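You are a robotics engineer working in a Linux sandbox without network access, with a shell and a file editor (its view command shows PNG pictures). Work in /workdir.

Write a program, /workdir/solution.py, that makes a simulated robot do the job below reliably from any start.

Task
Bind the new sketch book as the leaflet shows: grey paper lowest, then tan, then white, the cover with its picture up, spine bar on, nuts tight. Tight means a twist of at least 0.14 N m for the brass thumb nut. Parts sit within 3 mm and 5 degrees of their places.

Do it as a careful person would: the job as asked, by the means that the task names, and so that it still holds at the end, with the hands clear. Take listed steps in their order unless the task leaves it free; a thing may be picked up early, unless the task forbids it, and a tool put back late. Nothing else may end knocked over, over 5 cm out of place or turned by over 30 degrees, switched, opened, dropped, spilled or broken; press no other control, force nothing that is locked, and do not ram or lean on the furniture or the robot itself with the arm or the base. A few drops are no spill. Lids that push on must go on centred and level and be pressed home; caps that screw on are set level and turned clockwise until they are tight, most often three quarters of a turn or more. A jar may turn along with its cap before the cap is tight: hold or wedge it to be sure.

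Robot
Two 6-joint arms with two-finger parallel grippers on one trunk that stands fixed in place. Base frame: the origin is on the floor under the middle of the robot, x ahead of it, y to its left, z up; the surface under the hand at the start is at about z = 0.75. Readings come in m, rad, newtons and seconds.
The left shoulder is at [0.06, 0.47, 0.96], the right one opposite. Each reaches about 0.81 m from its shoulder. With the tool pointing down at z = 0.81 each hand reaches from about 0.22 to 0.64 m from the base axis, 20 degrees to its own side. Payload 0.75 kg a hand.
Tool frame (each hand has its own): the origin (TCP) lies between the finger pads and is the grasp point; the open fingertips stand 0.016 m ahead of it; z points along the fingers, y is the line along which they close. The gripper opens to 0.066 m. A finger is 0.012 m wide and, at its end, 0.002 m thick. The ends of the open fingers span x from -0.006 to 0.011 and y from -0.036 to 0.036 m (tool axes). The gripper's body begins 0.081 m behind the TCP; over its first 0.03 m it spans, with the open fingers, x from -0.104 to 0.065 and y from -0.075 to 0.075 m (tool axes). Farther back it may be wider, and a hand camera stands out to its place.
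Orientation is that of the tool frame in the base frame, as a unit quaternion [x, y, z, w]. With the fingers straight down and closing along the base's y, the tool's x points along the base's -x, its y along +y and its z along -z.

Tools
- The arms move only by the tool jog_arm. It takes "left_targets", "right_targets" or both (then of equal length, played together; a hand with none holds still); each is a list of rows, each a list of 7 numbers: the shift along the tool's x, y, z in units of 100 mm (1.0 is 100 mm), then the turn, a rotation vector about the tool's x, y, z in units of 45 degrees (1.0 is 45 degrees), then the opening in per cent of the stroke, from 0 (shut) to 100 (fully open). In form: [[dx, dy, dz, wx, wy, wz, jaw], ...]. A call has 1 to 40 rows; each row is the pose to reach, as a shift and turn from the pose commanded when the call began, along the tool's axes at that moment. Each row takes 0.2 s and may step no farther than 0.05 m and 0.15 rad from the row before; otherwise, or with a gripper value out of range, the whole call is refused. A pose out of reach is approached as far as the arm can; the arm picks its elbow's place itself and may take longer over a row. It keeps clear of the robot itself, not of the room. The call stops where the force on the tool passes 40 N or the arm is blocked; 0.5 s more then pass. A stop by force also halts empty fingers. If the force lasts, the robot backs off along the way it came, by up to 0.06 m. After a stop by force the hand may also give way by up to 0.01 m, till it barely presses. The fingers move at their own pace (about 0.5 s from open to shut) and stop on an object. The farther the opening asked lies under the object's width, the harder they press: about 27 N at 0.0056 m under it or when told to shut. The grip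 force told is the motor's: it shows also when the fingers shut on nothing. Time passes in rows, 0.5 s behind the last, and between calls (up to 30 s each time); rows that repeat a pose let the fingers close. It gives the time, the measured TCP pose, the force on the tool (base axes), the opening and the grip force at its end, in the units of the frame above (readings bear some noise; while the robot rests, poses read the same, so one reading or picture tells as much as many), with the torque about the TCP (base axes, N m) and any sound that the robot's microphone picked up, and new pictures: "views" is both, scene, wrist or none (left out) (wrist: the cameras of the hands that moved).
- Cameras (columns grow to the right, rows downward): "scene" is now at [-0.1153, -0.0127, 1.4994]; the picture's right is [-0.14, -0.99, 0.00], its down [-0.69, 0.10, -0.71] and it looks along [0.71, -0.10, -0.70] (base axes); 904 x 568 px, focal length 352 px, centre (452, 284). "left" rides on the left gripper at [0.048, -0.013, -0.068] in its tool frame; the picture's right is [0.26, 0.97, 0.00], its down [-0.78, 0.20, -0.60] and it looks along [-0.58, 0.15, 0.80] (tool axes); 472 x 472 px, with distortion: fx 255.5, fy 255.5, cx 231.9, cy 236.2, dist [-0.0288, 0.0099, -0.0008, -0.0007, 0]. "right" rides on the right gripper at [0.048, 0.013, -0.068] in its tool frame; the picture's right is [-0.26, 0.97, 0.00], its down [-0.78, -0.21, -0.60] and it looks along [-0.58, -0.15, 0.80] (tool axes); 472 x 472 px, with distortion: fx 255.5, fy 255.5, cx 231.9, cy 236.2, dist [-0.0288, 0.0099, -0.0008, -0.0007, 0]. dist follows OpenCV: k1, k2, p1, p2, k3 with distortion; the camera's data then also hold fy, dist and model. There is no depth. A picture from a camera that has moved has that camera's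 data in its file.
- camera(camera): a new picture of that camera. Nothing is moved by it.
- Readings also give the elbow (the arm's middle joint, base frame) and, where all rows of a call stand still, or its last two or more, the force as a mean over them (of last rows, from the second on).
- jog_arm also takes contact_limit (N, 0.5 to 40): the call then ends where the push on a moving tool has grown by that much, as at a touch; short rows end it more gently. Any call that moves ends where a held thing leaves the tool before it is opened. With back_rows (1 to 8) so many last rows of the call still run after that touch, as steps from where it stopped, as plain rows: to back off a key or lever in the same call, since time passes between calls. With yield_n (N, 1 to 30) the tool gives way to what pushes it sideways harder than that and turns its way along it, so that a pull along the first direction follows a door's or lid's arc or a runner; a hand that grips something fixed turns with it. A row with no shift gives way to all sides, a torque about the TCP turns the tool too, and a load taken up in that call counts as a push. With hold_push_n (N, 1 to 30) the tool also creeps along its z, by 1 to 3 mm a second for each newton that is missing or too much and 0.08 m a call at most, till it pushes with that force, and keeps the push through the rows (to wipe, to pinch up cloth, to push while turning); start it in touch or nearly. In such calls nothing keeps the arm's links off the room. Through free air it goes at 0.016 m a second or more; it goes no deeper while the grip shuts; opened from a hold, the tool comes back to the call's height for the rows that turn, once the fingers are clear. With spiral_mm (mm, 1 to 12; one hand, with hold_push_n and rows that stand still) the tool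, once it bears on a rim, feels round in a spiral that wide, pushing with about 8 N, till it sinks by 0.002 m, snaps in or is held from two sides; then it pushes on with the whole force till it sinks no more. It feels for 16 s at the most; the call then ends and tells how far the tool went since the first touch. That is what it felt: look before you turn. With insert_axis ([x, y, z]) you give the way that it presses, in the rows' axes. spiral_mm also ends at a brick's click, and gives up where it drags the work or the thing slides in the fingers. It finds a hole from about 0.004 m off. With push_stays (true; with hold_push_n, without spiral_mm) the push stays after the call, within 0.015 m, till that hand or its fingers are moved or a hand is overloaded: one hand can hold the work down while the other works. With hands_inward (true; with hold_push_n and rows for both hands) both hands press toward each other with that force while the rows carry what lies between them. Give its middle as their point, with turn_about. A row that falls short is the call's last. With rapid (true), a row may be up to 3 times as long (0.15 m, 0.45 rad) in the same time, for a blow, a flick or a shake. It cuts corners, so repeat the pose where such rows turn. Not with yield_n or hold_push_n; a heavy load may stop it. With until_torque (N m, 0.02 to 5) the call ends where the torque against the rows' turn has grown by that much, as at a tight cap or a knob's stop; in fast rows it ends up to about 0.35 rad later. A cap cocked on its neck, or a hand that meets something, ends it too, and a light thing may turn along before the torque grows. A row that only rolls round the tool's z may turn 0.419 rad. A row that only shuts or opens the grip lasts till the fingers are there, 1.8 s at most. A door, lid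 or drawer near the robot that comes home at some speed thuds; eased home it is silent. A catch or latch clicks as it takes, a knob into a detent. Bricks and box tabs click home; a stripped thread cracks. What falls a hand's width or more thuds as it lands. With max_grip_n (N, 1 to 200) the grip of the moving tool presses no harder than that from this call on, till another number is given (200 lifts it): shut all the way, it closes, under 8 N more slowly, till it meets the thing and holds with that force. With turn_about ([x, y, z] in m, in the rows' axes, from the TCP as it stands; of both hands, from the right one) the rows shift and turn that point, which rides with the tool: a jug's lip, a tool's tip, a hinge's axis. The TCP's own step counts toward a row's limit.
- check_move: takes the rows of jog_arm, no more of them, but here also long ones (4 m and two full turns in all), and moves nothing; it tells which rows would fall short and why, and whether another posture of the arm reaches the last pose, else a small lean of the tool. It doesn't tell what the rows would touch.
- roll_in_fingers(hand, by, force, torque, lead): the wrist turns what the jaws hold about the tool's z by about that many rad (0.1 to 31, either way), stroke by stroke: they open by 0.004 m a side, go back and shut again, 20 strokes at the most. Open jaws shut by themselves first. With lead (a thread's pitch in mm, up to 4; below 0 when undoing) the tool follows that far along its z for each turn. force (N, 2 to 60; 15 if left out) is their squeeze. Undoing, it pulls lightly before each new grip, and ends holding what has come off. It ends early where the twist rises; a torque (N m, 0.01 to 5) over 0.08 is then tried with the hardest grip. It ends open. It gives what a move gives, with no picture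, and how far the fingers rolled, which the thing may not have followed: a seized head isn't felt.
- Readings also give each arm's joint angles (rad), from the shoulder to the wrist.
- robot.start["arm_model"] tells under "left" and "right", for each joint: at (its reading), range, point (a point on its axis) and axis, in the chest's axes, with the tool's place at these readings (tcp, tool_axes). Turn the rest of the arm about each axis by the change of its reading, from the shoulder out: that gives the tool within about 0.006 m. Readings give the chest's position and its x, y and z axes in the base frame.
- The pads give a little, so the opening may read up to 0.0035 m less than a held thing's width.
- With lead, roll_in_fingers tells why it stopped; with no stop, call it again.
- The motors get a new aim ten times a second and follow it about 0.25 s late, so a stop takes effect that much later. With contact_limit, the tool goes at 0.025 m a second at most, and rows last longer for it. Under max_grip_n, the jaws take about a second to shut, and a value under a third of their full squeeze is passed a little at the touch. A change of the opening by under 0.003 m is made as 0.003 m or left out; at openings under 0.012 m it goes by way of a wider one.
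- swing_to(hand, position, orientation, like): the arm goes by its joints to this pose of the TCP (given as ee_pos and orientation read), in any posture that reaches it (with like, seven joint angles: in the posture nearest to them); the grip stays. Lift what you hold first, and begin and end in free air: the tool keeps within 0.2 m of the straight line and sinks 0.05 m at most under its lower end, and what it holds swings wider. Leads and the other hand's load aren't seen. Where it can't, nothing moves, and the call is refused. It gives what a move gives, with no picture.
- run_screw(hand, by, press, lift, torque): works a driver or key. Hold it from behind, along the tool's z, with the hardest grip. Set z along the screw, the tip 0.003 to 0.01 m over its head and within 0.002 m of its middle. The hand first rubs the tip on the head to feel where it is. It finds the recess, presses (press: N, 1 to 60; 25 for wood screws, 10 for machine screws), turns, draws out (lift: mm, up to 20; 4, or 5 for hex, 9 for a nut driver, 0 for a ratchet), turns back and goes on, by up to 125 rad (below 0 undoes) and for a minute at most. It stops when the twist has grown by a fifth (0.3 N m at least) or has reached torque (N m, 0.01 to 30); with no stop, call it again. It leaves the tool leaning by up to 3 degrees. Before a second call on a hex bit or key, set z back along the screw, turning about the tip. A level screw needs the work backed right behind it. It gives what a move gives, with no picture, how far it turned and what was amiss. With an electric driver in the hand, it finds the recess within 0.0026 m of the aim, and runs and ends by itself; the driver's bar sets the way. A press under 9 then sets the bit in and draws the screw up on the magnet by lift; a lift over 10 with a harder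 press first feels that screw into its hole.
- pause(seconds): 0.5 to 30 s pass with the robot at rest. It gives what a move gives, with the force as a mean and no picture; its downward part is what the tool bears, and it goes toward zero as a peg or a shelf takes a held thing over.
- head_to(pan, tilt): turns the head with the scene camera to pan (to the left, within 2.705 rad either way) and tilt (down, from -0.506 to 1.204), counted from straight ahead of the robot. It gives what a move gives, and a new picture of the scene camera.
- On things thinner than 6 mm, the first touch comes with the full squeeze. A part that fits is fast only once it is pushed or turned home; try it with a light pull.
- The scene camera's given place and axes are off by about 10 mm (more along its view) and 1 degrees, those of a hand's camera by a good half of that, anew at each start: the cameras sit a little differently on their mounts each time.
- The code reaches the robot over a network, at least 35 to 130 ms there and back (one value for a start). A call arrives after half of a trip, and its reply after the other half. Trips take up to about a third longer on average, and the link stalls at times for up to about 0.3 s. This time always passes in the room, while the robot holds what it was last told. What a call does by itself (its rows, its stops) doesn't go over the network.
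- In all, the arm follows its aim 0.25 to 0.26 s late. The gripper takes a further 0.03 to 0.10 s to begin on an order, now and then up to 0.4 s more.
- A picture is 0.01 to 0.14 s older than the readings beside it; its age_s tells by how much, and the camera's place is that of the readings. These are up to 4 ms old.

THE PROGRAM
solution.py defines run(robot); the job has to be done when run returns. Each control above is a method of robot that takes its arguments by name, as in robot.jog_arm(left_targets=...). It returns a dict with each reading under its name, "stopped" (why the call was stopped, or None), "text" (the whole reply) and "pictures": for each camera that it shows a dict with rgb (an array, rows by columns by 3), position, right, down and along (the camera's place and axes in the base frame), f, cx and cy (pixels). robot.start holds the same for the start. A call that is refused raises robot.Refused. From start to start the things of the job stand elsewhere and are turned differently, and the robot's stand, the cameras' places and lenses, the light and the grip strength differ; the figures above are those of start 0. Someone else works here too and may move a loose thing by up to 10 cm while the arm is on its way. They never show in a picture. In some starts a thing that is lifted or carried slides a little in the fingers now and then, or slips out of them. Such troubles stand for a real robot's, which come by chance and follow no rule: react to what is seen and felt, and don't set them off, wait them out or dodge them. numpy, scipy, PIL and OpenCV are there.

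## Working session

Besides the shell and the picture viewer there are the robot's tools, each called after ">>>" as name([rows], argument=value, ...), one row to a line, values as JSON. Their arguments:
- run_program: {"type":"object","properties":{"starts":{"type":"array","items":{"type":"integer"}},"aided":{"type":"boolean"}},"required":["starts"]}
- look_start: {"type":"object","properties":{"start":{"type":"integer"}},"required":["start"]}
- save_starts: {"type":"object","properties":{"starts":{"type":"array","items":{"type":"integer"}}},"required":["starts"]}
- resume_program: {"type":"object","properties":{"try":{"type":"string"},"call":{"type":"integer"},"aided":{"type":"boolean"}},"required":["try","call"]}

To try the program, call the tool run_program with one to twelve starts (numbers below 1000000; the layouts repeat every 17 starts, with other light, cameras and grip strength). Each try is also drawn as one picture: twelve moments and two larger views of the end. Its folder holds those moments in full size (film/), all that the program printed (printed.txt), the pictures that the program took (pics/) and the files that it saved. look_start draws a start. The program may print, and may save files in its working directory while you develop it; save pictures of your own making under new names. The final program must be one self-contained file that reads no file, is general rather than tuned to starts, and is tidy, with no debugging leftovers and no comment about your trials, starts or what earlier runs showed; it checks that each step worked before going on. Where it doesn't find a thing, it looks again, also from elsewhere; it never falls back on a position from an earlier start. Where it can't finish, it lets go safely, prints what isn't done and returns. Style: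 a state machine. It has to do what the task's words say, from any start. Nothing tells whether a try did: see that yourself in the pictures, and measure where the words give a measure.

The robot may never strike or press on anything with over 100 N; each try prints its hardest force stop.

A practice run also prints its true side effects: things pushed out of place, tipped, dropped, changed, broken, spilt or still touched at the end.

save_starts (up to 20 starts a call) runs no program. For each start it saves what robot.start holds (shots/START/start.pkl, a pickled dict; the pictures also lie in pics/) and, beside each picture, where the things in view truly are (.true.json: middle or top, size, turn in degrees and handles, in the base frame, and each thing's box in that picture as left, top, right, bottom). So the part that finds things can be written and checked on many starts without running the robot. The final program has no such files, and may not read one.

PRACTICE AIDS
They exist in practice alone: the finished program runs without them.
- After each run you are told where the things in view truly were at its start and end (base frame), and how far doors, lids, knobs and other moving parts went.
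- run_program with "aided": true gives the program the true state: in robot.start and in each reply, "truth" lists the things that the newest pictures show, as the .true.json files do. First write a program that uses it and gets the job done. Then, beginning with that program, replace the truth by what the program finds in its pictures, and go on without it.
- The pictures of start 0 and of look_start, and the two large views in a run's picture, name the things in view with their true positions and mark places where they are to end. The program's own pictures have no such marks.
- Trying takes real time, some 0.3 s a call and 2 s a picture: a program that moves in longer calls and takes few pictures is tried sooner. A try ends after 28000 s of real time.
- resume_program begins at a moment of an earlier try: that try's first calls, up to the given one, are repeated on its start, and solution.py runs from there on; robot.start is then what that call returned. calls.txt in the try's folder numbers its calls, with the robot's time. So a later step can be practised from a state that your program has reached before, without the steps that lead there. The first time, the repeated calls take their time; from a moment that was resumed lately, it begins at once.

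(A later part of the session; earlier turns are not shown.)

```bash
cd /workdir && sed -n 1,430p src/h_job.py
```

```text
# ------------------------------------------------------------------ the job

TABLE_HEIGHT = 0.75
TRAVEL_X, TRAVEL_Z = 0.08, 0.11
HEAD_POSES = ((0.0, 0.9), (-0.15, 0.8), (0.15, 1.0))
WATCH = shifted(0.005, 0.085, 0.14) @ turned(Z, -90) @ turned(Y, -15) @ DOWN       # the left hand over the posts
SIDE_VIEW = shifted(-0.002, 0.155, 0.085) @ turned(Z, -90) @ turned(Y, -20) @ DOWN
LOOKOUTS = ((-0.13, 0.20, 0.22, 0), (0, 0.22, 0.22, 0), (-0.02, 0.11, 0.15, -40), (-0.08, 0.36, 0.22, 0),
            (-0.12, 0.06, 0.22, -60), (0.08, 0.32, 0.20, -20), (0.06, 0.10, 0.17, -70), (-0.05, 0.30, 0.25, 90))
CLEARINGS = ((-0.09, 0.24), (-0.08, 0.17), (-0.02, 0.255), (0.06, 0.24))
OVER_BOOK = shifted(z=0.11) @ turned(X, -40)      # a plate on its way to the posts
FINGERTIPS = shifted(-0.0043, 0, -0.016)      # the tool's pose from the middle of its fingertips
# A plate goes onto the posts tilted about x and y, which keeps the gripper off the board and the arm off the robot.
THREAD_TILTS = ((-10, 0), (-11, 1), (-12, 2), (-14, 2))
LIFT = 0.265                      # takes a plate over its neighbours even if it has slid down in the fingers
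NUT_OPENING, STROKE_OPENING, BAR_OPENING = 0.034, 0.030, 0.042
NUT_WIDTH, THREAD_PITCH, GRIP_Z, HOVER = 0.0198, 0.0008, 0.0588, 0.022
BOOK_PLAY = 0.0025                # how far the book may slide out of its jig before it is drawn back
STAY, PRESS = (0.5, 0.8), (1.15, 1.3)    # for Hand.lean_down
LONG_STROKE, HARD_STROKE = 5.4, 1.8      # rad
TIGHT_TWIST, FULL_TWIST = 0.17, 0.25     # readings, which include some 0.03 N m of the wrist's friction
MOST_STATES, MOST_TROUBLES, MOST_STROKES = 400, 25, 16


class Job(Bench):
    """The state machine. Each state is a method that returns the next one, or raises Trouble."""

    def __init__(self, robot):
        super().__init__()
        self.link = Link(robot)
        self.left, self.right = Hand(self.link, "left"), Hand(self.link, "right")
        self.surveyed = False
        self.held = None           # the tool's pose in the frame of what it holds
        self.loose = None          # the pose of the thing that is to be picked up
        self.strokes = Counter()   # post -> hard strokes made on its nut
        self.troubles = 0

    @property
    def carrier(self):
        """The hand whose turn it is."""
        return self.right if self.part in PLATES else self.left

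    @property
    def change(self):
        """From -1 to 1 and different after each trouble, so that no try is repeated exactly."""
        return math.sin(2 * self.troubles)

    @property
    def slid(self):
        """Whether a plate has slid so far in the fingers that the gripper's motor could meet those in the rack."""
        return self.part in PLATES and norm((self.held - self.part.hold)[:2, 3]) > 0.018

    def run(self):
        state = self.find_board
        for count in itertools.count():
            say('==', state.__name__); save_state(self, state.__name__)
            try:
                state = state()
            except Trouble as trouble:
                print(f"{state.__name__}: {trouble}")
                say('TROUBLE', trouble)
                self.troubles += 1
                state = self.recover
            if state is None or debug_stop(state):
                return
            if count > MOST_STATES or self.troubles > MOST_TROUBLES:
                state = self.give_up

    # ---- the left hand's ways

    def travel(self, T, opening=0):
        """Takes the left hand to T. It turns and changes its opening where it is clear of the book and the leaflet."""
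        hand = self.left
        up, over = (shifted(z=max(0, TRAVEL_Z - U[2, 3])) @ U for U in (hand.tool, T))
        start, end = (shifted(min(0, TRAVEL_X - U[0, 3])) @ U for U in (up, over))
        if norm(start - hand.tool) > 0.01:
            hand.withdraw(up, start, step=0.025)
        hand.opening = opening
        hand.swing(end)
        if norm(end - T) > 0:
            hand.move(over, T, step=0.025)

    def watch_from(self, T):
        """Takes the open left hand to T, unless it is there."""
        if norm(to_twist(inv(self.left.tool) @ T)) > 0.02:
            self.travel(T, STROKE)
            self.left.settle(T, 0.003)

    def lookouts(self):
        """Pictures of the board from one place after another."""
        for x, y, z, way in LOOKOUTS:
            self.travel(self.left.within_reach(shifted(x, y, z) @ turned(Z, way) @ DOWN), STROKE)
            yield self.bearings(self.left, 2000)

    def choose(self, options, width, but=None, onward=()):
        """The cheapest of (cost, pose) options where the left hand has room, also on its way there and on; or None."""
        hand, obstacles = self.left, self.obstacles(but)
        for _, wanted in sorted(options, key=lambda option: option[0]):
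            if hand.stretch(wanted) < REACH:
                T = self.off_ground(wanted, width)
                way = (T, T @ shifted(z=-0.035), shifted(z=0.035) @ T, *(shift @ T for shift in onward))
                if norm(T - wanted) < 0.006 and all(hand.fits(U, obstacles, width) for U in way):
                    return T
        return None

    def nudge(self, start, way, but=None):
        """Moves the left hand's shut fingertips from a point along a way, flat side first. False without room."""
        hand = self.left
        poses = (pose(start) @ turned(Z, hand.outwards(start) + turn) @ turned(Y, -pitch)
                 @ turned(Z, roll) @ DOWN @ FINGERTIPS
                 for pitch in range(0, 51, 5) for turn in range(-60, 61, 10) for roll in range(-160, 181, 20))
        options = ((lean(T @ DOWN) - 30 * abs(T[:2, 1] @ unit(way[:2])), T) for T in poses)
        T = self.choose(options, 0, but, [shifted(*s * way[:2]) for s in (0.3, 0.6, 1)])
        if T is None:
            return False
        self.travel(T @ shifted(z=-0.03))
        self.bearings(hand, 1000)
        hand.move(T, step=0.01)
        hand.settle(T, 0.0015)
        hand.move(pose(way) @ T, step=0.004)
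        hand.withdraw(hand.tool @ shifted(z=-0.03))
        return True

    # ---- states: getting to know the place

    def find_board(self):
        self.surveyed = False
        for hand, side in ((self.left, 1), (self.right, -1)):
            hand.start_afresh()
            hand.withdraw(shifted(z=max(0, 1.06 - hand.tool[2, 3])) @ hand.tool, step=0.035)
            hand.opening = STROKE
            hand.go([hand.solve(shifted(0.32, 0.58 * side, 1.06) @ DOWN)])
        pan, tilt = HEAD_POSES[self.troubles % len(HEAD_POSES)]
        self.link.call("head_to", pan=pan, tilt=tilt)
        view = self.link.view("scene")
        guess = shifted(0.475, 0, TABLE_HEIGHT - TABLE_Z)
        fit = find(view, BOARD + self.stack[-1:], placed(guess, SURROUNDINGS + self.stack[:-1]), guess,
                   spread([0.05, 0.07, 0.01], [1, 1, 4]), 8000, 3)
        if fit.share < 0.45:
            raise Trouble("the board with the jig isn't found")
        eye = view.pose[:3, 3]
        middle = eye + rot(np.cross(fit.place[:3, 2], Z)) @ (fit.place[:3, 3] - eye)
        for hand in (self.left, self.right):
            hand.board = level(pose(middle, fit.place[:3, :3]), TABLE_HEIGHT - TABLE_Z)
            if not hand.learn_seat(hand.look(), [block((-2, 2), (-2, 2), (-0.1, TABLE_Z), TABLE.colour)]):
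                raise Trouble(f"the {hand.side} camera doesn't see its fingers")
        return self.survey

    def survey(self):
        """Lets each hand learn its errors from several pictures of the board."""
        rounds = {self.right: (shifted(-0.14, -0.14, 0.28) @ turned(Y, -15),
                               shifted(-0.12, -0.12, 0.28) @ turned(Z, 50) @ turned(Y, -10),
                               shifted(-0.14, -0.27, 0.28)),
                  self.left: (shifted(-0.13, 0.20, 0.22), shifted(0, 0.22, 0.22),
                              shifted(-0.02, 0.11, 0.15) @ turned(Z, -40))}
        for hand, poses in rounds.items():
            seen = 0
            for T in poses:
                hand.move(hand.within_reach(T @ DOWN))
                self.bearings(hand, 4000)
                seen += not hand.lost
            if seen < 2:
                raise Trouble(f"the {hand.side} camera doesn't find the board")
        return self.study_rack if len(self.rack) == len(PLATES) else self.take_up

    def study_rack(self):
        hand = self.right
        for x, y, z in ((-0.14, -0.27, 0.28), (-0.17, -0.29, 0.25), (-0.17, -0.24, 0.25)):
            hand.move(hand.within_reach(shifted(x, y, z) @ DOWN))
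            rack = read_rack(self.bearings(hand, 4000), BOARD + SURROUNDINGS)
            if rack:
                self.rack = rack
                return self.take_up
        raise Trouble("the papers and the cover aren't told apart in the rack")

    def take_up(self):
        """Takes the work up with empty hands, by what is left to do."""
        self.surveyed = True
        if self.part is None:
            return self.check_posts
        return self.take_plate if self.part.name in self.rack else self.check_part

    # ---- states: the papers and the cover

    def grasp_plate(self, place, offset=np.eye(4)):
        hand, part = self.right, self.part
        hand.move(place @ part.hold @ offset, step=0.015)
        hand.settle(place @ part.hold @ offset, 0.002)
        hand.grip(0)
        say('width', hand.width, self.link.now['right_finger_force'], tw(inv(place @ part.hold @ offset) @ hand.tool))
        if not hand.holds(part.size[2]):
            raise Trouble(f"the {part.name} isn't between the fingers")
        self.held = inv(place) @ hand.tool

    def take_plate(self):
        """Grasps the next plate in the rack and draws it out of its slot."""
        hand, part = self.right, self.part
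        self.watch_from(WATCH)
        before = self.rack[part.name] @ part.hold @ shifted(z=-0.05)
        above = hand.solve(shifted(z=0.10) @ before, WRIST_UP)
        if above is None:
            raise Trouble(f"the {part.name} is out of reach")
        hand.opening = 0.030
        hand.go([above])
        hand.move(before)
        hand.settle(before, 0.003)
        view = self.bearings(hand, 2000, landmarks=self.rack_solids())
        for play, samples in ((RACK_PLAY, 600), (spread([0.015, 0.003, 0.004], [2, 2, 2]), 5000)):
            fit = find(view, [part.solid], self.scenery(but=part), self.rack[part.name], play, samples)
            if fit.share > 0.6:
                break
        say('in rack', tw(inv(self.rack[part.name]) @ fit.place), round(fit.share, 2))
        if fit.share < (0.7 if hand.lost else 0.4):
            raise Trouble(f"the {part.name} isn't seen in the rack")
        self.grasp_plate(fit.place)
        self.loose = fit.place
        hand.move(shifted(z=0.04) @ self.loose @ part.hold, step=0.01)
        return self.lift_plate

    def lift_plate(self):
        hand, part = self.right, self.part
        hand.move(shifted(z=LIFT) @ self.loose @ part.hold, step=0.025)
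        if not hand.holds(part.size[2]):
            raise Trouble(f"the {part.name} has left the fingers")
        del self.rack[part.name]
        return self.carry_plate

    def retake_plate(self):
        """Takes a plate again that hangs on the tip of a post, with its near edge in the air."""
        hand, offset = self.right, shifted(z=0.015 - self.part.grip[0]) @ turned(X, 4)
        grasp = self.loose @ self.part.hold @ offset
        before = grasp @ shifted(z=-0.045)
        if not hand.allowed([shifted(z=0.05) @ before, before, grasp]):
            return self.wipe_plate
        hand.opening = 0.015
        hand.move(shifted(z=0.05) @ before, before)
        hand.settle(before, 0.0015)
        self.grasp_plate(self.loose, offset)
        return self.thread_part

    def regrip_plate(self):
        """Stands a plate that has slid on the board beside the book, and takes it again at the right place."""
        hand, standing = self.right, shifted(-0.01, 0, -RACK_Z) @ self.part.in_rack(-0.14)
        above = shifted(z=0.065) @ standing
        hand.move(OVER_BOOK @ self.held, above @ self.held, shifted(z=0.02) @ standing @ self.held, step=0.02)
        self.watch_part(wide=True)
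        hand.lower(shifted(z=-0.001) @ standing @ self.held, 0.002)
        hand.grip(0.012)
        self.grasp_plate(standing)
        hand.move(above @ self.held, OVER_BOOK @ self.held, step=0.02)
        return self.bring_plate

    def watch_part(self, wide=False):
        """The pose of the held plate or bar as the left hand's camera sees it. It may have slid in the fingers."""
        hand, part = self.carrier, self.part
        if not hand.holds(part.size[1 if part is BAR else 2]):
            raise Trouble(f"the {part.name} has left the fingers")
        guess, fingers = hand.tool @ inv(self.held), placed(hand.tool, Finger.pair(hand.width))
        view = self.bearings(self.left, 600 * (hand is self.left), fingers + [part.solid.at(guess)])
        guess, fingers = hand.tool @ inv(self.held), placed(hand.tool, Finger.pair(hand.width))
        search = functools.partial(find, view, [part.solid], self.scenery(but=part) + fingers)
        fit = Fit(guess) if wide else search(guess, spread(0.002, 1))
        for slide, turn, samples in ((0.012, 8, 12000), (0.03, 12, 30000)):
            if fit.share < 0.6:
                rough = search(guess, adjoint(self.held) @ spread([slide, 0.003, slide], [2.5, turn, 2.5]), samples)
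                hole_by_hole = [search(rough.place @ shifted(x), spread(0.003, 1.5)) for x in POST_X]
                fit = max(fit, rough, *hole_by_hole, key=lambda fit: fit.share * fit.count)
                say('in hand', tw(inv(guess) @ fit.place), round(fit.share, 2), ((inv(fit.place) @ hand.tool)[:3, 3] * 1000).round(1))
        if fit.share < 0.5:
            raise Trouble(f"the {part.name} isn't seen in the hand")
        self.held = inv(fit.place) @ hand.tool
        return fit.place

    def carry_plate(self):
        self.right.move(shifted(-0.01, -0.12, LIFT) @ turned(X, -70) @ self.held, OVER_BOOK @ self.held, step=0.025)
        return self.bring_plate

    def bring_plate(self):
        """Measures the book and the plate over it, and brings the holes near the posts."""
        plate = [self.part.solid.at(OVER_BOOK)]
        self.find_book(self.bearings(self.left, 600, plate, trust_book=False), plate)
        self.watch_part(wide=True)
        if self.slid:
            return self.regrip_plate
        self.right.move(self.book @ shifted(0, 0.05, 0.085) @ turned(X, -15) @ self.held, step=0.015)
        return self.thread_part

    def thread_tilt(self):
        """The least tilt with which the arm can take the held part down the posts and then draw back."""
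        if self.part is BAR:
            return np.eye(4)
        for about_x, about_y in THREAD_TILTS:
            tilt = turned(Y, about_y) @ turned(X, about_x)
            lowest = self.on_post(0, TIP_Z - 0.011) @ tilt @ self.held
            if self.right.allowed([lowest, shifted(-0.045) @ lowest]):
                break
        say('tilt', about_x, about_y)
        return tilt

    def thread_part(self):
        """Steers the three holes onto the posts. Where the part stays on their tips, it tries a little to the side."""
        hand, aside, stalls = self.carrier, np.zeros(3), 0
        tilt, aim = self.thread_tilt(), 0.005
        for _ in range(40):
            holes = (apply(inv(self.book) @ self.watch_part(), np.outer(POST_X, X))
                     - [[x, POST_Y, TIP_Z] for x in POST_X])
            high = holes[:, 2].max()
            say('holes', (holes * 1000).round(1).tolist(), 'aim', round(aim * 1000, 1), 'aside', (aside * 1000).round(1), self.link.now[hand.side + '_wrist_force'])
            if high < -0.005:
                return self.release_bar if self.part is BAR else self.release_plate
            if self.slid:
                raise Trouble(f"the {self.part.name} has slid in the fingers, or the board has moved")
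            if aim < -0.003 and high > -0.002:
                stalls += 1
                aside = rot(Z * 2.4 * stalls) @ X * 0.0008 * math.sqrt(stalls // 2)
            miss = norm((holes - aside)[:, :2], axis=1).max()
            if miss < 0.0015 or high < -0.002:
                aim = max(high - 0.005, -0.008)
            else:
                aim = 0.004 if miss > 0.003 else min(max(high, 0.001), 0.003)
            hand.move(self.on_post(0, TIP_Z + aim) @ pose(aside) @ tilt @ self.held, step=0.01)
        raise Trouble(f"the {self.part.name} doesn't go onto the posts")

    def release_plate(self):
        """Opens as far as the lower finger stays off the stack, and draws the fingers out sideways.

        The cover lies so high that it would tip off a post that way, so the fingers leave it over its free end.
        """
        hand = self.right
        over = (hand.tool @ shifted(z=0.016))[:2, 3] + np.array(COVER.size[:2]) / 2
        hand.grip(np.clip(2 * (hand.tool[2, 3] - self.stack_z - 0.5 * over[0]), 0.018, STROKE), rows=4)
        self.held = None
        out = (shifted(y=-over[1] - 0.025) if self.part is COVER else shifted(x=-over[0] - 0.018)) @ hand.tool
        hand.move(out, step=0.008)
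        hand.withdraw(shifted(-0.01, 0, 0.05) @ out, shifted(-0.01, 0, 0.22) @ out @ turned(Z, -45), step=0.035)
        return self.check_part

    def wipe_plate(self):
        """Wipes a plate that has swivelled onto the jig's rim back into its place."""
        here, there = (apply(T, [0, -0.08, self.part.size[2]]) for T in (self.loose, self.on_post(0, self.stack_z)))
        self.nudge(here, np.array([np.clip(3 * (there[0] - here[0]), -0.006, 0.006), -0.004, -0.007]))
        raise Trouble(f"the {self.part.name} had to be wiped into its place")

    def check_part(self):
        """Looks whether the part lies flat in its place."""
        part = self.part
        for T in (WATCH, SIDE_VIEW, shifted(-0.03, 0, 0.04) @ WATCH):
            self.watch_from(T)
            lying = [part.solid.at(self.on_post(0, self.stack_z))]
            view = self.bearings(self.left, 600 * (part is BAR), lying, trust_book=False)
            self.find_posts(view, lying)
            seat = self.on_post(0, self.stack_z)
            fit = find(view, [part.solid], self.scenery(), seat, spread([0.001, 0.002, 0.004], [2, 2, 1]))
            miss = inv(seat) @ fit.place
            say('seated', tw(miss), round(fit.share, 2))
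            if part in PLATES and not shows_colour(view, self.scenery() + lying, part.colour, self.stack[-1].colour):
                continue
            if (fit.share > 0.6 and norm(miss[:2, 3]) < 0.003 and abs(miss[2, 3]) < 0.0025
                    and lean(miss) < 1.3 + (part is BAR)):
                break
            if fit.share > 0.7 and part in PLATES and miss[2, 3] > 0.001:
                self.loose = fit.place
                return self.retake_plate if (miss @ part.hold)[2, 3] > 0.014 else self.wipe_plate
        else:
            if part is BAR:
                return self.find_bar
            raise Trouble(f"the {part.name} doesn't lie in its place")
        fit = find(view, [part.solid], self.scenery(), seat, spread([0.0007, 0.0007, 0], [0, 0, 0.7]), 0)
        if part is COVER and not shows_picture(view, fit.place):
            print("The cover's picture isn't up.")
            return self.give_up
        self.stack.append(part.solid.at(inv(self.book) @ fit.place))
        return self.take_plate if self.part in PLATES else self.find_bar if self.part else self.find_nuts

    # ---- states: the spine bar

    def find_bar(self):
        self.right.go([np.r_[0.2, self.right.angles[1:]]])
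        for view in self.lookouts():
            self.spots, self.loose = self.loose_nuts(view), spot_bar(view, self.scenery())
            if self.loose is not None:
                return self.take_bar
        raise Trouble("the spine bar isn't found")

    def take_bar(self):
        hand, options = self.left, []
        for end, pitch in itertools.product((0, 180), range(-35, 30, 5)):
            hold = turned(Y, pitch) @ DOWN @ shifted(-0.004, 0, -0.014)
            if hand.stretch(self.on_post(0, TIP_Z + 0.02) @ hold) < REACH:
                bar = self.loose @ turned(Z, end)
                options.append((abs(pitch + 10 + 10 * self.change) + abs(heading(bar)), bar @ hold))
        grasp = self.choose(options, BAR_OPENING)
        if grasp is None:
            raise Trouble("the hand has no room to take the spine bar")
        bar = self.loose @ turned(Z, 180 * ((inv(self.loose) @ grasp)[0, 0] > 0))
        hold = inv(bar) @ grasp
        self.travel(grasp @ shifted(z=-0.035), BAR_OPENING)
        for back in (0.012, 0):
            view = self.bearings(hand, 1500, [BAR.solid.at(bar)])
            fit = find(view, [BAR.solid], self.scenery(), bar, spread([0.002, 0.002, 0.001], 1))
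            say('bar', tw(bar), tw(fit.place), round(fit.share, 2))
            if fit.share < 0.4:
                raise Trouble("the spine bar isn't where it was seen")
            bar = fit.place
            hand.move(bar @ hold @ shifted(z=-back), step=0.015)
        hand.settle(bar @ hold, 0.0015)
        hand.grip(0)
        say('width', hand.width)
        if not hand.holds(BAR.size[1]):
            raise Trouble("the spine bar isn't between the fingers")
        self.held = inv(bar) @ hand.tool
        return self.carry_bar

    def carry_bar(self):
        self.travel(self.on_post(0, TIP_Z + 0.015) @ self.held)
        self.watch_part(wide=True)
        return self.thread_part

    def release_bar(self):
        hand = self.left
        hand.move(self.on_post(0, self.stack_z + 0.004) @ self.held, step=0.005)
        hand.grip(BAR_OPENING)
        self.held = None
        hand.withdraw(hand.tool @ shifted(z=-0.05))
        return self.check_part

    # ---- states: fetching a nut

    def find_nuts(self):
        self.spots = []
```

```bash
cd /workdir && sed -n 430,830p src/h_job.py
```

```text
        self.spots = []
        for count, view in enumerate(self.lookouts()):
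            self.spots += [p for p in self.loose_nuts(view) if all(norm(p - q) > 0.02 for q in self.spots)]
            if len(self.spots) >= len(self.free_posts) and count >= self.troubles % 4:
                break
        say('spots', np.round(self.spots, 3).tolist())
        if not self.spots:
            raise Trouble("no loose nut is found")
        self.spots.sort(key=lambda p: self.left.stretch(pose(p) @ DOWN))
        self.spots.insert(0, self.spots.pop(self.troubles % len(self.spots)))
        return self.study_nut

    def nut_views(self, spot, turn_wanted, earlier):
        """Poses for a close picture of a nut, cheapest where it is in plain sight from a new side."""
        for turn, height, pitch in itertools.product(range(-120, 121, 15), (0.05, 0.07, 0.09), range(0, -41, -10)):
            T = (pose(spot) @ turned(Z, self.left.outwards(spot) + turn) @ turned(Y, pitch) @ DOWN
                 @ shifted(0.035, 0, -height))
            eye = (T @ self.left.mount)[:3, 3]
            if self.left.stretch(T) < REACH and all(norm(np.cross(unit(eye - spot), unit(other - spot))) > 0.3
                                                    for other in earlier):
                yield abs(turn - turn_wanted) + 1000 * height + 0.5 * abs(pitch) + 800 * self.hidden(spot, eye), T

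    def study_nut(self):
        """Looks at the first loose nut from two sides to see how it lies."""
        hand, sights = self.left, []
        for side in (-1, 1):
            spot, earlier = self.spots[0], [view.pose[:3, 3] for view, _ in sights]
            T = self.choose(self.nut_views(spot, 55 * side + 30 * self.change, earlier), STROKE, spot)
            if T is None:
                raise Trouble("the hand has no room to look at a nut")
            self.travel(T, STROKE)
            view = self.bearings(hand, 1500)
            self.spots[0] = min(self.loose_nuts(view), key=lambda p: norm(p - spot), default=spot + 1)
            if norm(self.spots[0] - spot) > 0.025:
                raise Trouble("a nut isn't where it was seen")
            sights.append((view, self.spots[0]))
        self.loose = resting_nut(sights, self.scenery())
        if self.loose is None:
            raise Trouble("it isn't plain how a nut lies")
        return self.take_nut

    def over_nut(self, nut, tips):
        """The left tool's pose round a nut with its tips at a height, leaning as far as the arm's reach needs."""
        head = apply(nut, [0, 0, 0.002])
        for pitch in range(30):
            T = (pose(head) @ turned(Z, self.left.outwards(head)) @ turned(Y, -pitch) @ DOWN
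                 @ shifted(z=head[2] - tips - 0.016 - 0.0001 * pitch))
            if self.left.stretch(T) < REACH:
                break
        return T

    def nut_grasps(self, slants):
        """Grasps of the nut, cheapest where it needs the least turning before it can go on the farthest free post."""
        wanted = -lean(self.over_nut(self.on_post(max(self.free_posts), ON_TIP_Z + HOVER), ON_TIP_Z + HOVER) @ DOWN)
        tilt, head = lean(self.loose), apply(self.loose, [0, 0, 0.002])
        outwards, top = self.left.outwards(head), math.atan2(self.loose[1, 2], self.loose[0, 2]) / DEG
        ways = ([(top, tilt), (top + 180, -tilt)] if 10 < tilt < 170
                else [(outwards + turn, tilt) for turn in range(-170, 171, 10)])
        for (way, tilt), pitch, slant in itertools.product(ways, range(-40, 39, 2), slants):
            cost = 0.03 * abs((way - outwards - 60 * self.change + 180) % 360 - 180) + 10 * abs(slant)
            if abs(tilt) < 10:
                cost += abs(pitch - wanted) + 10 * (pitch > wanted + 0.5)
            else:
                cost += (2 * max(0, abs(pitch - tilt) - 39) + 0.1 * max(abs(pitch), abs(pitch - tilt))
                         + 3 * (pitch < -20))
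            yield cost, (pose(head) @ turned(Z, way) @ turned(Y, pitch) @ turned(X, slant) @ DOWN
                         @ shifted(-0.003, 0, -0.012))

    def sight_nut(self):
        """Corrects the loose nut's pose by a picture. Returns whether it shows there."""
        view = self.bearings(self.left, 1000)
        fit = find_nut(view, self.scenery(), self.loose, samples=300)
        say('nut', tw(inv(self.loose) @ fit.place), round(fit.share, 2), shows_brass(view, fit.place))
        seen = fit.share > (0.3 if shows_brass(view, fit.place) else 0.45)
        if seen:
            self.loose = fit.place
        return seen

    def take_nut(self):
        """Grasps the nut. With little room the fingers take it aslant, and it is set down in the open first."""
        hand = self.left
        for opening, slants in ((NUT_OPENING, [0]), (NUT_WIDTH + 0.008, range(-24, 25, 8))):
            grasp = self.choose(self.nut_grasps(slants), opening, self.loose[:3, 3])
            if grasp is not None:
                break
        else:
            return self.rake_nut
        self.travel(grasp @ shifted(z=-0.03), opening)
        hold = inv(self.loose) @ grasp
        for back in (0.008, 0):
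            if not self.sight_nut() and self.hidden(self.loose[:3, 3], hand.camera[:3, 3]) < 0.3:
                raise Trouble("the nut isn't where it was seen")
            hand.move(self.loose @ hold @ shifted(z=-back), step=0.012)
        hand.settle(self.loose @ hold, 0.0013, 5)
        hand.grip(0)
        say('width', hand.width)
        if not hand.holds(NUT_WIDTH):
            raise Trouble("the nut isn't between the fingers")
        self.sight_nut()
        self.held = inv(self.loose) @ hand.tool
        say('in hand', tw(inv(hold) @ self.held), (inv(self.held)[:3, 3] * 1000).round(1), 'pitch', round(lean(hand.tool @ DOWN)))
        del self.spots[0]
        return self.carry_nut if lean(self.loose) < 10 and abs(hold[2, 1]) < 0.1 else self.right_nut

    def rake_nut(self):
        """Rakes a nut out of a corner where it can't be grasped, with the shut fingertips behind it."""
        middle = self.loose[:3, 3]
        ring = np.array([rot(Z * degrees * DEG) @ X for degrees in range(0, 360, 10)])

        def blocked(way):
            swept = np.vstack([middle + s * way + r * ring
                               for s, r in ((0.25, 0.009), (0.5, 0.011), (0.75, 0.015), (1, 0.02))])
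            return np.mean(ground(self.obstacles(middle), swept[:, :2]) > middle[2])

        ways = sorted(0.06 * ring, key=lambda way: 2 * blocked(way) + self.left.stretch(pose(middle + way) @ DOWN))
        if any(self.nudge(middle - 0.35 * way - 0.002 * Z, way, middle) for way in ways[:6]):
            raise Trouble("a nut had to be raked out of a corner")
        raise Trouble("the hand has no room to take a nut")

    def right_nut(self):
        """Sets the nut down in the open, as nearly upright as the wrist can turn it."""
        hand, options = self.left, []
        for (x, y), turn, pitch in itertools.product(CLEARINGS, range(-150, 151, 30), range(-40, 39, 2)):
            spot = np.array([x, y, 0])
            T = pose(spot) @ turned(Z, hand.outwards(spot) + turn) @ turned(Y, pitch) @ DOWN @ shifted(z=-0.012)
            nut = T @ inv(self.held)
            lowest = min(solid.at(nut).lowest() for solid in NUT)
            crowded = any(norm(p[:2] - spot[:2]) < 0.06 for p in self.spots)
            cost = lean(nut) + 0.03 * abs(turn) + 2 * CLEARINGS.index((x, y)) + 100 * crowded
            options.append((cost, shifted(z=max(0.0005 - lowest, 0.005)) @ T))
        T = self.choose(options, NUT_OPENING)
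        if T is None:
            raise Trouble("the hand has no room to set a nut down")
        self.travel(shifted(z=0.025) @ T)
        self.bearings(hand, 1000, placed(hand.tool @ inv(self.held), NUT))
        if not hand.holds(NUT_WIDTH):
            raise Trouble("the nut has left the fingers")
        hand.move(shifted(z=0.005) @ T, step=0.01)
        hand.settle(T, 0.0015, 5)
        self.spots.insert(0, (hand.tool @ inv(self.held))[:3, 3])
        say('set down', tw(hand.tool @ inv(self.held)), 'lean', lean(hand.tool @ inv(self.held)))
        hand.grip(NUT_OPENING)
        self.held = None
        hand.withdraw(hand.tool @ shifted(z=-0.03), step=0.012)
        return self.study_nut

    def carry_nut(self):
        """Brings the nut near the farthest free post that it can reach, to where the camera sees all the posts."""
        hand = self.left
        hold = turned(Z, -heading(self.held @ DOWN)) @ self.held
        for x, turn in itertools.product(sorted(self.free_posts, reverse=True), (0, 150)):
            above = self.on_post(x, ON_TIP_Z + HOVER)
            outwards = hand.outwards(above[:3, 3])
            way = turned(Z, outwards + turn - heading(self.book))
            T = above @ way @ hold
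            if hand.stretch(T) < REACH + 0.004 and hand.solve(T) is not None:
                self.post, self.held = x, way @ hold
                self.travel(pose(rot(Z * outwards * DEG) @ [-0.025, 0, 0.025]) @ T)
                return self.seat_nut
        return self.right_nut

    def watch_held_nut(self):
        """A picture and the held nut's pose in it. It may have slid in the fingers."""
        hand = self.left
        if not hand.holds(NUT_WIDTH):
            raise Trouble("the nut has left the fingers")
        view = self.bearings(hand, 400, placed(hand.tool @ inv(self.held), NUT))
        guess = hand.tool @ inv(self.held)
        fit = find(view, NUT, self.scenery(), guess, spread([0.0015, 0.0015, 0.001], 0), 300, 3)
        say('   slid', tw(inv(guess) @ fit.place), round(fit.share, 2))
        if fit.share < 0.55:
            sigma = adjoint(self.held) @ spread([0.003, 0.0005, 0.003], [2, 12, 0])
            wide = find(view, NUT, self.scenery(), guess, sigma, 3000, 3)
            say('   slid wide', tw(inv(guess) @ wide.place), round(wide.share, 2))
            fit = wide if wide.share > fit.share + 0.15 else fit
        if fit.share < 0.3:
            raise Trouble("the nut isn't seen in the fingers")
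        self.held = inv(fit.place) @ hand.tool
        return view, fit.place

    def steer_nut(self, height, follow=False):
        """Moves the held nut to a height over its seat on the post's tip. Returns its miss and the line of sight."""
        self.left.move(self.on_post(self.post, ON_TIP_Z + height) @ self.held, step=0.008)
        view, nut = self.watch_held_nut()
        if follow:
            self.follow_book(view, placed(nut, NUT))
        miss, sight = (nut - self.on_post(self.post, ON_TIP_Z))[:3, 3], unit((nut - view.pose)[:3, 3])
        say('nut-post', (miss * 1000).round(1), 'aim', height * 1000, self.link.now['left_wrist_force'], 'across %.1f along %.1f' % (norm(np.cross(miss, sight)) * 1000, miss @ sight * 1000))
        return miss, sight

    def press_nut(self, within):
        """Presses the nut onto its post. A picture tells its miss best across the line of sight."""
        for press in range(3):
            miss, sight = self.steer_nut(-0.002, follow=press > 0)
            if math.hypot(norm(np.cross(miss, sight)), miss @ sight / 2) < within + 0.0001 * press:
                return True
            if norm(miss[:2]) > (0.004 if miss[2] < 0.003 else 0.0015):
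                break
        return False

    def nut_has_caught(self):
        """Lifts the nut a little. If the book comes along, the nut is on its thread, and both are set down again."""
        hand, pressed, tip = self.left, self.left.tool, shifted(self.post, POST_Y, ON_TIP_Z)
        hand.settle(shifted(z=0.008) @ pressed, 0.002)
        nut = hand.tool @ inv(self.held)
        fit = find(hand.look(), self.surface(), BOARD + SURROUNDINGS + placed(nut, NUT),
                   shifted(z=0.004) @ self.book, adjoint(tip) @ spread([0.0015, 0.0015, 0.004], 1.5), 3000)
        rise, gap = (fit.place @ tip)[2, 3] - ON_TIP_Z, norm((nut - fit.place @ tip)[:3, 3])
        say('pull', tw(inv(self.book @ tip) @ fit.place @ tip), round(fit.share, 2), 'rise %.1f gap %.1f hand %.1f' % (rise * 1000, gap * 1000, (hand.tool - pressed)[2, 3] * 1000))
        caught = fit.share > 0.4 and rise > 0.003 and gap < 0.004
        if caught:
            hand.lower(pressed, 0.001)
        return caught

    def seat_nut(self):
        """Steers the nut over the tip of its post and presses it on."""
        view, nut = self.watch_held_nut()
        self.find_posts(view, placed(nut, NUT))
        self.left.move(self.on_post(self.post, ON_TIP_Z + HOVER) @ self.held, step=0.015)
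        leeways = [0.0016, 0.0018, 0.002, 0.002]
        for _ in range(12):
            miss, _ = self.steer_nut(0.008)
            if norm(miss[:2]) > (0.004 if miss[2] < 0.003 else 0.0015):
                continue
            if self.press_nut(leeways.pop(0)) or self.nut_has_caught():
                self.heights[self.post], self.held = ON_TIP_Z, None
                self.leave_nut()
                return self.turn_nut
            if not leeways:
                break
        raise Trouble("the nut doesn't go onto its post")

    # ---- states: screwing a nut down

    def leave_nut(self):
        self.left.grip(STROKE_OPENING, 2)
        self.left.withdraw(self.left.tool @ shifted(z=self.left.tool[2, 3] - 0.086), step=0.012)

    def watch_screwed_nut(self):
        """Measures where the book lies. Returns the pose of the nut on its post."""
        height = self.heights[self.post]
        nut = placed(self.on_post(self.post, height), NUT)
        view = self.bearings(self.left, 400, nut, trust_book=False)
        self.find_book(view, nut, play=0)
        seen = nut_on_post(view, self.scenery(), self.on_post(self.post, height), 0.0015, 0.3)
        if seen is None:
            raise Trouble("the nut isn't seen on its post")
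        sight = seen[:3, 3] - view.pose[:3, 3]
        say('nut on post', ((seen[:3, 3] + sight * (height - seen[2, 3]) / sight[2]) * 1000).round(1), 0)
        return pose(sight * (height - seen[2, 3]) / sight[2]) @ seen

    def grip_nut(self, roll, squeeze, inside):
        """Turns the open hand back to a roll and takes the nut again, so far inside the pads.

        Until it is surely on the thread, the nut is pressed onto its post.
        """
        hand, height = self.left, self.heights[self.post]
        fresh = height > ON_TIP_Z - THREAD_PITCH
        T = self.over_nut(self.on_post(self.post, height), 0.070)
        if lean(inv(T) @ hand.tool) > 2 or norm((T - hand.tool)[:3, 3]) > 0.01:
            hand.swing(T)
        hand.roll(roll - hand.angles[5])
        T = self.over_nut(self.watch_screwed_nut(), max(GRIP_Z, height - 0.003))
        hand.lower(shifted(y=0.0007) @ T @ turned(Z, heading(inv(T) @ hand.tool)) @ shifted(-inside),
                   0.0011 if fresh else 0.0015)
        report(self, 'low')
        hand.opening = NUT_WIDTH - squeeze
        hand.lean_down(*STAY, rows=2)
        if not hand.holds(NUT_WIDTH, 0.002):
            raise Trouble("the nut on the post isn't between the fingers")
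        if fresh:
            hand.lean_down(*PRESS)
        elif self.book[1, 3] < -BOOK_PLAY:
            hand.move(shifted(y=-self.book[1, 3]) @ hand.tool, step=0.005)
            hand.lean_down(*STAY)
            self.book[1, 3] = 0
        report(self, 'shut')

    def turn_nut(self):
        """One long stroke with a light grip. The last one ends short of where the nut bears on the bar."""
        hand = self.left
        left_over = (self.heights[self.post] - SEATED_Z) / THREAD_PITCH * 2 * math.pi
        if left_over < HARD_STROKE / 3:
            return self.tighten_nut
        stroke = min(LONG_STROKE, left_over)
        self.grip_nut(-stroke / 2, 0.003, 0.001)
        start = hand.angles[5]  # dev
        hand.roll(stroke, 0.3)
        self.heights[self.post] -= stroke / (2 * math.pi) * THREAD_PITCH
        report(self, 'turned %.2f firm 0 height %.1f' % (hand.angles[5] - start, self.heights[self.post] * 1000))
        self.leave_nut()
        return self.turn_nut

    def tighten_nut(self):
        """Turns the nut on in small steps with the hardest grip, until the twist is full or the stroke is over.

        A hand that leans also works against the post, which adds to the reading.
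        """
        hand, twists = self.left, [0]
        self.grip_nut(-HARD_STROKE / 2, 0.0073, 0.003)
        self.strokes[self.post] += 1
        excess = 0.002 * lean(hand.tool @ DOWN)
        full, tight = FULL_TWIST + 2 * excess, max(TIGHT_TWIST, 0.22 - 0.01 * self.strokes[self.post]) + excess
        while (hand.holds(NUT_WIDTH, 0.002) and twists[-1] < full and hand.angles[5] < HARD_STROKE / 2
               and len(twists) < 30):
            hand.roll(np.clip((full + 0.03 - twists[-1]) / 2, 0.04, 0.1))
            twists.append(hand.twist)
        report(self, 'turned %.2f firm %d height %.1f' % (hand.angles[5] + 0.9, max(twists) > tight, self.heights[self.post] * 1000))
        say('   twists', np.round(twists, 2).tolist())
        self.leave_nut()
        self.firm[self.post] += int(max(twists) > tight)
        return self.check_posts

    def check_posts(self):
        """Looks from the side which posts bear a nut and how far down it is, and picks what to do next.

        Once all nuts are on, each is tightened again, since its neighbours may have relieved it.
        """
        hand, self.post = self.left, None
        self.travel(self.book @ shifted(y=0.008 * self.change) @ SIDE_VIEW, STROKE)
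        view = self.bearings(hand, 1500)
        self.find_book(view)
        reckoned, self.heights = self.heights, {}
        for x in POST_X:
            nut = nut_on_post(view, self.scenery(), self.on_post(x, (SEATED_Z + ON_TIP_Z) / 2), 0.0007, 0.45)
            if nut is not None and nut[2, 3] > reckoned.get(x, 0) + 0.0009 + 0.0001 * self.strokes[x]:
                self.heights[x], self.firm[x] = nut[2, 3], 0
            elif nut is not None or self.firm[x]:
                self.heights[x] = reckoned[x]
        say('on posts', self.heights, dict(self.firm), dict(self.strokes))
        due = [x for x in self.heights if self.firm[x] < (1 if self.free_posts else 2)]
        if not due and not self.free_posts and self.book[1, 3] < -BOOK_PLAY and self.firm[0] < 4:
            due = [0]
        if not due:
            return self.find_nuts if self.free_posts else self.finish
        self.post = min(due, key=lambda x: (self.firm[x], -x))
        if self.strokes[self.post] >= MOST_STROKES:
            return self.give_up
        self.travel(self.over_nut(self.on_post(self.post, self.heights[self.post]), 0.070), STROKE_OPENING)
        return self.turn_nut

    # ---- states: the end, and mishaps

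    def finish(self):
        self.travel(shifted(-0.1, 0.25, 0.25) @ DOWN, STROKE)
        print("The sketch book is bound.")

    def recover(self):
        """Goes on after a trouble, by what the hand holds and whether the hands still know where the board is."""
        if not self.surveyed:
            return self.find_board
        hand, part = self.carrier, self.part
        hand.doubt_board(0.002)
        if self.held is not None and hand.holds(part.size[1 if part is BAR else 2] if part else NUT_WIDTH):
            if part is None and norm((hand.tool @ inv(self.held)
                                      - self.on_post(self.post or 0, ON_TIP_Z))[:3, 3]) > 0.004:
                return self.right_nut
            if part and part.name in self.rack:
                return self.lift_plate
            if part:
                hand.withdraw(shifted(z=0.05) @ hand.tool, step=0.01)
                if part is BAR:
                    return self.carry_bar
                hand.move(OVER_BOOK @ self.held, step=0.015)
                return self.bring_plate
        if self.held is not None or (hand.opening < STROKE and hand.tool[2, 3] < 0.2):
            self.let_go(hand)
        return self.find_board if max(self.left.lost, self.right.lost) > 2 else self.take_up

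    def let_go(self, hand):
        """Opens the hand where it is and draws it back."""
        self.held = None
        hand.grip(max(hand.opening, min(STROKE, hand.width + 0.012)))
        hand.withdraw(hand.tool @ shifted(z=-0.05), step=0.015)

    def give_up(self):
        """Lowers what is held onto what lies under it, lets go and tells what isn't done."""
        hand = self.carrier
        try:
            if self.held is not None:
                solids = placed(hand.tool @ inv(self.held), [self.part.solid] if self.part else NUT)
                points = np.vstack([solid.outline(-Z)[0] for solid in solids]
                                   + [apply(hand.tool, hand_skin(hand.width))])
                gap = (points[:, 2] - np.maximum(ground(self.scenery(), points[:, :2]), TABLE_Z)).min()
                hand.move(shifted(z=min(0, 0.001 - gap)) @ hand.tool, step=0.01)
            if self.surveyed:
                self.let_go(hand)
                hand.withdraw(shifted(z=0.08) @ hand.tool)
        except Trouble as trouble:
            print(f"give_up: {trouble}")
        missing = [f"the {part.name} isn't on" for part in PARTS[len(self.stack) - 1:]]
        print("Not done: "
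              + ", ".join(missing + [f"{sum(not self.firm[x] for x in POST_X)} of the nuts aren't tight."]))


def run(robot):
    Job(robot).run()
```

```bash
cd /workdir && cat dev/p1.py dev/p2.py dev/x16.py dev/x15.py dev/z_debug.py dev/x2.py dev/mk.sh dev/res.sh dev/lib.py
```

```text
exec(open('/workdir/dev/lib.py').read())
def say(*a): print('   ',*a)
CASES=['072_start117','073_start122','074_start125','075_start82','076_start11']+['071_start%d'%k for k in range(12)]
class FakeLink:
    now={'left_grip_width':0.066,'right_grip_width':0.066,'left_joint angles':[0.9,0.4,0,1.2,0,1.5,0.9],'right_joint angles':[0.3,0.2,0,1.4,0,1.5,0.3]}
def load(case):
    p=pickle.load(open('/workdir/runs/%s/fallen.pkl'%case,'rb')); s=p['state']
    job=Job.__new__(Job); job.link=FakeLink(); job.left,job.right=Hand(job.link,'left'),Hand(job.link,'right')
    job.book,job.rack,job.held=s['book'],s['rack'],s['held']; job.stack=[Solid(*t) for t in s['stack']]; job.__dict__.update(s['extra'])
    for h in(job.left,job.right): h.__dict__.update(s['hands'][h.side])
    vs=[]
    for d in p['views']:
        v=View.__new__(View); v.__dict__.update(d); v._blurred={}; vs.append(v)
    t={x['name'][:4]:x for x in p['truth']}
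    tr=t.get(job.part.name[:4]); org=np.array(t['bind']['centre'])-[0.09,-0.035,0.011]
    return job,vs,tr and (np.array(tr['centre'])-org,tr['yaw']+90,tr['tilt'])
exec(open('/workdir/dev/p1.py').read())
def blob(view,scenery,part,z=0.03):
    pixels=np.stack(np.meshgrid(*[np.arange(2,n,4.) for n in view.mask.shape[::-1]]),-1)
    rays=view.rays(pixels)
    behind=cast(placed(inv(view.pose),scenery),rays.reshape(-1,3),Z)[1].reshape(rays.shape)
    rays=rays@view.pose[:3,:3].T
    points=view.pose[:3,3]+rays*(z-view.pose[2,3])/np.minimum(rays[...,2:],-1e-3)
    rgb=cv2.remap(cv2.GaussianBlur(view.rgb.astype(np.float32),(0,0),1.5),pixels.astype(np.float32),None,cv2.INTER_LINEAR)+3
    shown=view.shows(pixels)
    rgb*=WOOD/np.median(rgb[shown&(behind==WOOD).all(2)],0)
    a,b=(norm(np.log(rgb/c)@OPPONENT.T,axis=2) for c in (part.colour,behind))
    return a,b,shown,points,rgb
if __name__=='__main__':
    ims=[]
    for case in CASES:
        job,vs,tr=load(case); v=vs[0]
        a,b,shown,points,rgb=blob(v,job.scenery(),job.part)
        im=np.clip(rgb[...,::-1],0,255).astype(np.uint8); m=np.dstack([np.clip(255-a*255,0,255)]*3).astype(np.uint8); m[(a<0.7*b)&shown&(a<0.6),0]=0; m[~shown]=0
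        ims.append(cv2.resize(np.hstack([im,m])[:95],None,fx=2,fy=2,interpolation=cv2.INTER_NEAREST))
        q=inv(v.pose)@np.r_[tr[0],1]; u=(v.project(q[:3])/4).astype(int)
        print(case,job.part.name,tr[0].round(3),tr[1:],rgb[u[1],u[0]].round(),a[u[1],u[0]].round(2),b[u[1],u[0]].round(2))
    mont(ims,'/workdir/v/a.png',3)
def afresh(job,n):
    """job state for a resumed try with n plates on the book and the next one fallen"""
    for part in PLATES[:n]: job.stack.append(part.solid.at(shifted(0,POST_Y,job.stack_z)))
    job.rack={p.name:p.in_rack(SLOTS_Y[s]) for p,s in list(zip(PLATES,(1,3,0,2)))[n+1:]}
def run(robot):
    job=Job(robot); DBG['link']=job.link; truth_hook(); DBG['show']=()
    t=job.link.call('camera',camera='scene')['truth']; c={x['name'][:4]:np.array(x['centre']) for x in t}
    n=[norm((c.get(p.name[:4],c['back'])-c['back'])[:2])<0.01 for p in PLATES].index(False); afresh(job,n)
    job.find_board(); job.survey(); job.surveyed=True
    hand=job.right
    save_state(job,'find_plate')
    ns=[]
    for h,T in ((job.right,shifted(-0.13,-0.14,0.28)),(job.right,shifted(-0.13,-0.25,0.28)),(job.right,shifted(-0.14,-0.2,0.26)@turned(Z,50))):
        h.move(h.within_reach(T@DOWN)); v=job.bearings(h,4000); ns.append(v)
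    job.right.go([job.right.solve(shifted(-0.13,-0.45,0.30)@DOWN)])
    job.travel(job.left.within_reach(shifted(-0.12,0.04,0.22)@turned(Z,-70)@DOWN),STROKE); ns.append(job.bearings(job.left,4000))
    r=job.link.call('camera',camera='scene')
    t=[x for x in r.get('truth',[]) if x['name'][:4]==job.part.name[:4]]
    print(job.part.name,[(x['centre'],x['yaw'],x['tilt']) for x in t])
    pickle.dump(dict(state=state_of(job),truth=r.get('truth'),views=[dict(rgb=v.rgb,focal=v.focal,centre=v.centre,dist=v.dist,pose=v.pose,mask=v.mask) for v in ns]),open('fallen.pkl','wb'))
    dump()
FORCE=True
def run(robot):
    job=Job(robot); DBG['link']=job.link; truth_hook(); DBG['show']=()
    rng=np.random.default_rng(int(abs(robot.start['left_ee_pos'][0]*1e4+robot.start['right_ee_pos'][1]*1e7)))
    which,row=PLATES[rng.integers(4)],rng.integers(4,14)
    def look_round():
        job.held=None
        hand=job.right; hand.opening=STROKE
        hand.go([hand.solve(shifted(-0.13,-0.16,0.30)@DOWN)])
        save_state(job,'find_plate')
        ns=[]
        for h,T in ((job.right,shifted(-0.13,-0.14,0.28)),(job.right,shifted(-0.13,-0.25,0.28)),(job.right,shifted(-0.14,-0.2,0.26)@turned(Z,50))):
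            h.move(h.within_reach(T@DOWN)); v=job.bearings(h,4000); ns.append(v)
        job.right.go([job.right.solve(shifted(-0.13,-0.45,0.30)@DOWN)])
        for T in (shifted(-0.12,0.04,0.22)@turned(Z,-70),):
            job.travel(job.left.within_reach(T@DOWN),STROKE); ns.append(job.bearings(job.left,4000))
        r=job.link.call('camera',camera='scene')
        t=[x for x in r.get('truth',[]) if x['name'][:4]==job.part.name[:4]]
        print(job.part.name,[(x['centre'],x['yaw'],x['tilt']) for x in t])
        pickle.dump(dict(state=state_of(job),truth=r.get('truth'),views=[dict(rgb=v.rgb,focal=v.focal,centre=v.centre,dist=v.dist,pose=v.pose,mask=v.mask) for v in ns]),open('fallen.pkl','wb'))
    def carry_plate():
        if FORCE and job.part is which:
            hand=job.right
            path=hand.plan([shifted(-0.01,-0.12,LIFT)@turned(X,-70)@job.held,OVER_BOOK@job.held],0.025)[:row]
            rows=[hand.row(q+dead_band(q)[0]) for q in path]
            for r in rows[-3:]: r[-1]=20.
            job.link.call('jog_arm',right_targets=rows); hand.opening=0.013; hand.forget_command(); job.link.call('pause',seconds=1.0)
            print('row',row); return look_round
        try: return Job.carry_plate(job)
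        except Trouble as t: print(t); return look_round
    job.carry_plate=carry_plate; DBG['until']=('find_bar',)
    global debug_stop
    debug_stop=lambda s: s.__name__=='find_bar'
    try: job.run()
    finally: dump()
import pickle,time,os
np.set_printoptions(precision=4,suppress=True,linewidth=170)
def tw(T):
    t=to_twist(T); return '[%s | %s]'%(' '.join('%.1f'%x for x in t[:3]*1000),' '.join('%.1f'%x for x in t[3:]/DEG))
DBG=dict(n=0,fits=[],link=None,moves=[])
_view=Link.view
def view_(self,camera):
    v=_view(self,camera); DBG['n']+=1; v.n=DBG['n']; v.cam=camera; DBG['link']=self
    pickle.dump(dict(rgb=v.rgb,focal=v.focal,centre=v.centre,dist=v.dist,pose=v.pose),open('v%03d.pkl'%v.n,'wb')); return v
Link.view=view_
_call=Link.call
def call_(self,name,**kw):
    DBG['calls']=DBG.get('calls',0)+1
    r=_call(self,name,**kw)
    if r.get('stopped'): say('   STOPPED',name,r['stopped'])
    if name=='jog_arm' and 'out of reach' in r['text']: say('   SHORT',[l[:170] for l in r['text'].split('\n') if 'out of reach' in l])
    if 'sound' in r['text'] or 'heard' in r['text']: say('   SOUND',[l for l in r['text'].split('\n') if 'sound' in l or 'heard' in l])
    return r
Link.call=call_
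_locate=locate
def plain(s): return (s.corners,) if isinstance(s,Finger) else (s.place,s.size,s.colour,s.round,s.holes)
def locate(view,model,others,guess,sigma,*a,**k):
    fit=_locate(view,model,others,guess,sigma,*a,**k)
    n=getattr(view,'n',0)
    if not hasattr(view,'saved'):
        view.saved=True; pickle.dump(dict(rgb=view.rgb,focal=view.focal,centre=view.centre,dist=view.dist,pose=view.pose),open('v%03d.pkl'%n,'wb'))
    DBG['fits'].append(dict(n=n,model=[plain(s) for s in model],others=[plain(s) for s in others],guess=guess,sigma=sigma,pose=view.pose,place=fit.place.copy(),share=fit.share,mask=np.packbits(view.mask),a=a,k=k))
    if True: (print if DBG.get('verbose',False) else DBG.setdefault('log',[]).append)('    fit %d v%d %s %d solids share %.2f n %d cost %.1f moved %s'%(len(DBG['fits'])-1,n,getattr(view,'cam','')[:1],len(model),fit.share,fit.count,fit.cost,tw(inv(guess)@fit.place)))
    return fit
_play=Hand.play
def play_(self,commands):
    q0,c0=self.angles,self.command.copy(); r=_play(self,commands)
    DBG['moves'].append(dict(side=self.side,q0=q0,c0=c0,q=self.angles,c=self.command.copy(),n=len(commands),t=self.link.now['time_s'],w=self.width)); return r
Hand.play=play_
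def dump():
    open('log.txt','w').write('\n'.join(DBG.get('log',[]))+'\n')
    pickle.dump(DBG.get('truths',{}),open('truths.pkl','wb')); pickle.dump(DBG['fits'],open('fits.pkl','wb')); pickle.dump(DBG['moves'],open('moves.pkl','wb'))
def say(*a): DBG.setdefault('log',[]).append(' '.join(map(str,('[%d %.0fs]'%(DBG.get('calls',0),DBG['link'].now['time_s'] if DBG['link'] else 0),*a))))
def debug_stop(state):
    DBG['nstates']=DBG.get('nstates',0)+1
    if state.__name__ in DBG.get('until',()) or DBG['nstates']>=DBG.get('maxn',9999):
        save_state(state.__self__,state.__name__); return True
def report(self,what):
    h,n=self.left,self.link.now
    say('  ',what,'tip',((inv(self.on_post(self.post,0))@h.tool@shifted(z=0.016))[:3,3]*1000).round(1),'lean %.1f'%lean(h.tool@DOWN),'j6 %.2f'%h.angles[5],'w %.1f'%(h.width*1000),n['left_finger_force'],'F',n['left_wrist_force'],'Tz %.2f'%np.dot(n['left_torque'],-h.tool[:3,2]))
def state_of(job):
    return dict(book=job.book,rack=job.rack,stack=[plain(p) for p in job.stack],held=job.held,hands={h.side:{k:v for k,v in h.__dict__.items() if k!='link'} for h in(job.left,job.right)},extra={k:v for k,v in job.__dict__.items() if k not in('link','left','right','book','rack','stack','held') and not callable(v)})
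def restore(job,s):
    job.book,job.rack,job.held=s['book'],s['rack'],s['held']; job.stack=[Solid(*t) for t in s['stack']]
    job.__dict__.update(s['extra'])
    for h in(job.left,job.right): h.__dict__.update(s['hands'][h.side])
def save_state(job,name):
    pickle.dump((state_of(job),name),open('state%03d.pkl'%DBG.get('calls',0),'wb'))
def truth_hook():
    call=Link.call
    def c2(self,name,**kw):
        r=call(self,name,**kw)
        if name=='camera' and r.get('truth') and DBG.get('truth',True):
            DBG.setdefault('truths',{})[DBG['n']+1]=r['truth']
            say('     truth',' '.join('%s%s y%s t%s'%(x['name'][:4],x['centre'],x['yaw'],x['tilt']) for x in r['truth'] if x['name'][:4] in DBG.get('show',('bras','back','spin'))))
        return r
    Link.call=c2
def run(robot):
    job=Job(robot); DBG['link']=job.link; truth_hook()
    try: job.run()
    finally: dump()
#!/bin/bash
cd /workdir; cat src/[a-y]_*.py "$@" > solution.py; python dev/lint.py; python -c "exec(open('solution.py').read())"
#!/bin/bash
# res.sh RUN CALL [FROM] [UNTIL] [MAXN]
cd /workdir; python dev/embed.py $1 $2; echo "FROM='$3'; UNTIL='$4'.split(','); MAXN=${5:-999}" >> dev/st.py; dev/mk.sh dev/z_debug.py dev/st.py dev/x3.py
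import sys,pickle,json,time,glob,os
sys.path.insert(0,'/workdir/dev')
from mont import mont
for f_ in sorted(glob.glob('/workdir/src/[a-y]_*.py')): exec(compile(open(f_).read(),f_,'exec'))
exec(open('/workdir/dev/draw.py').read())
```

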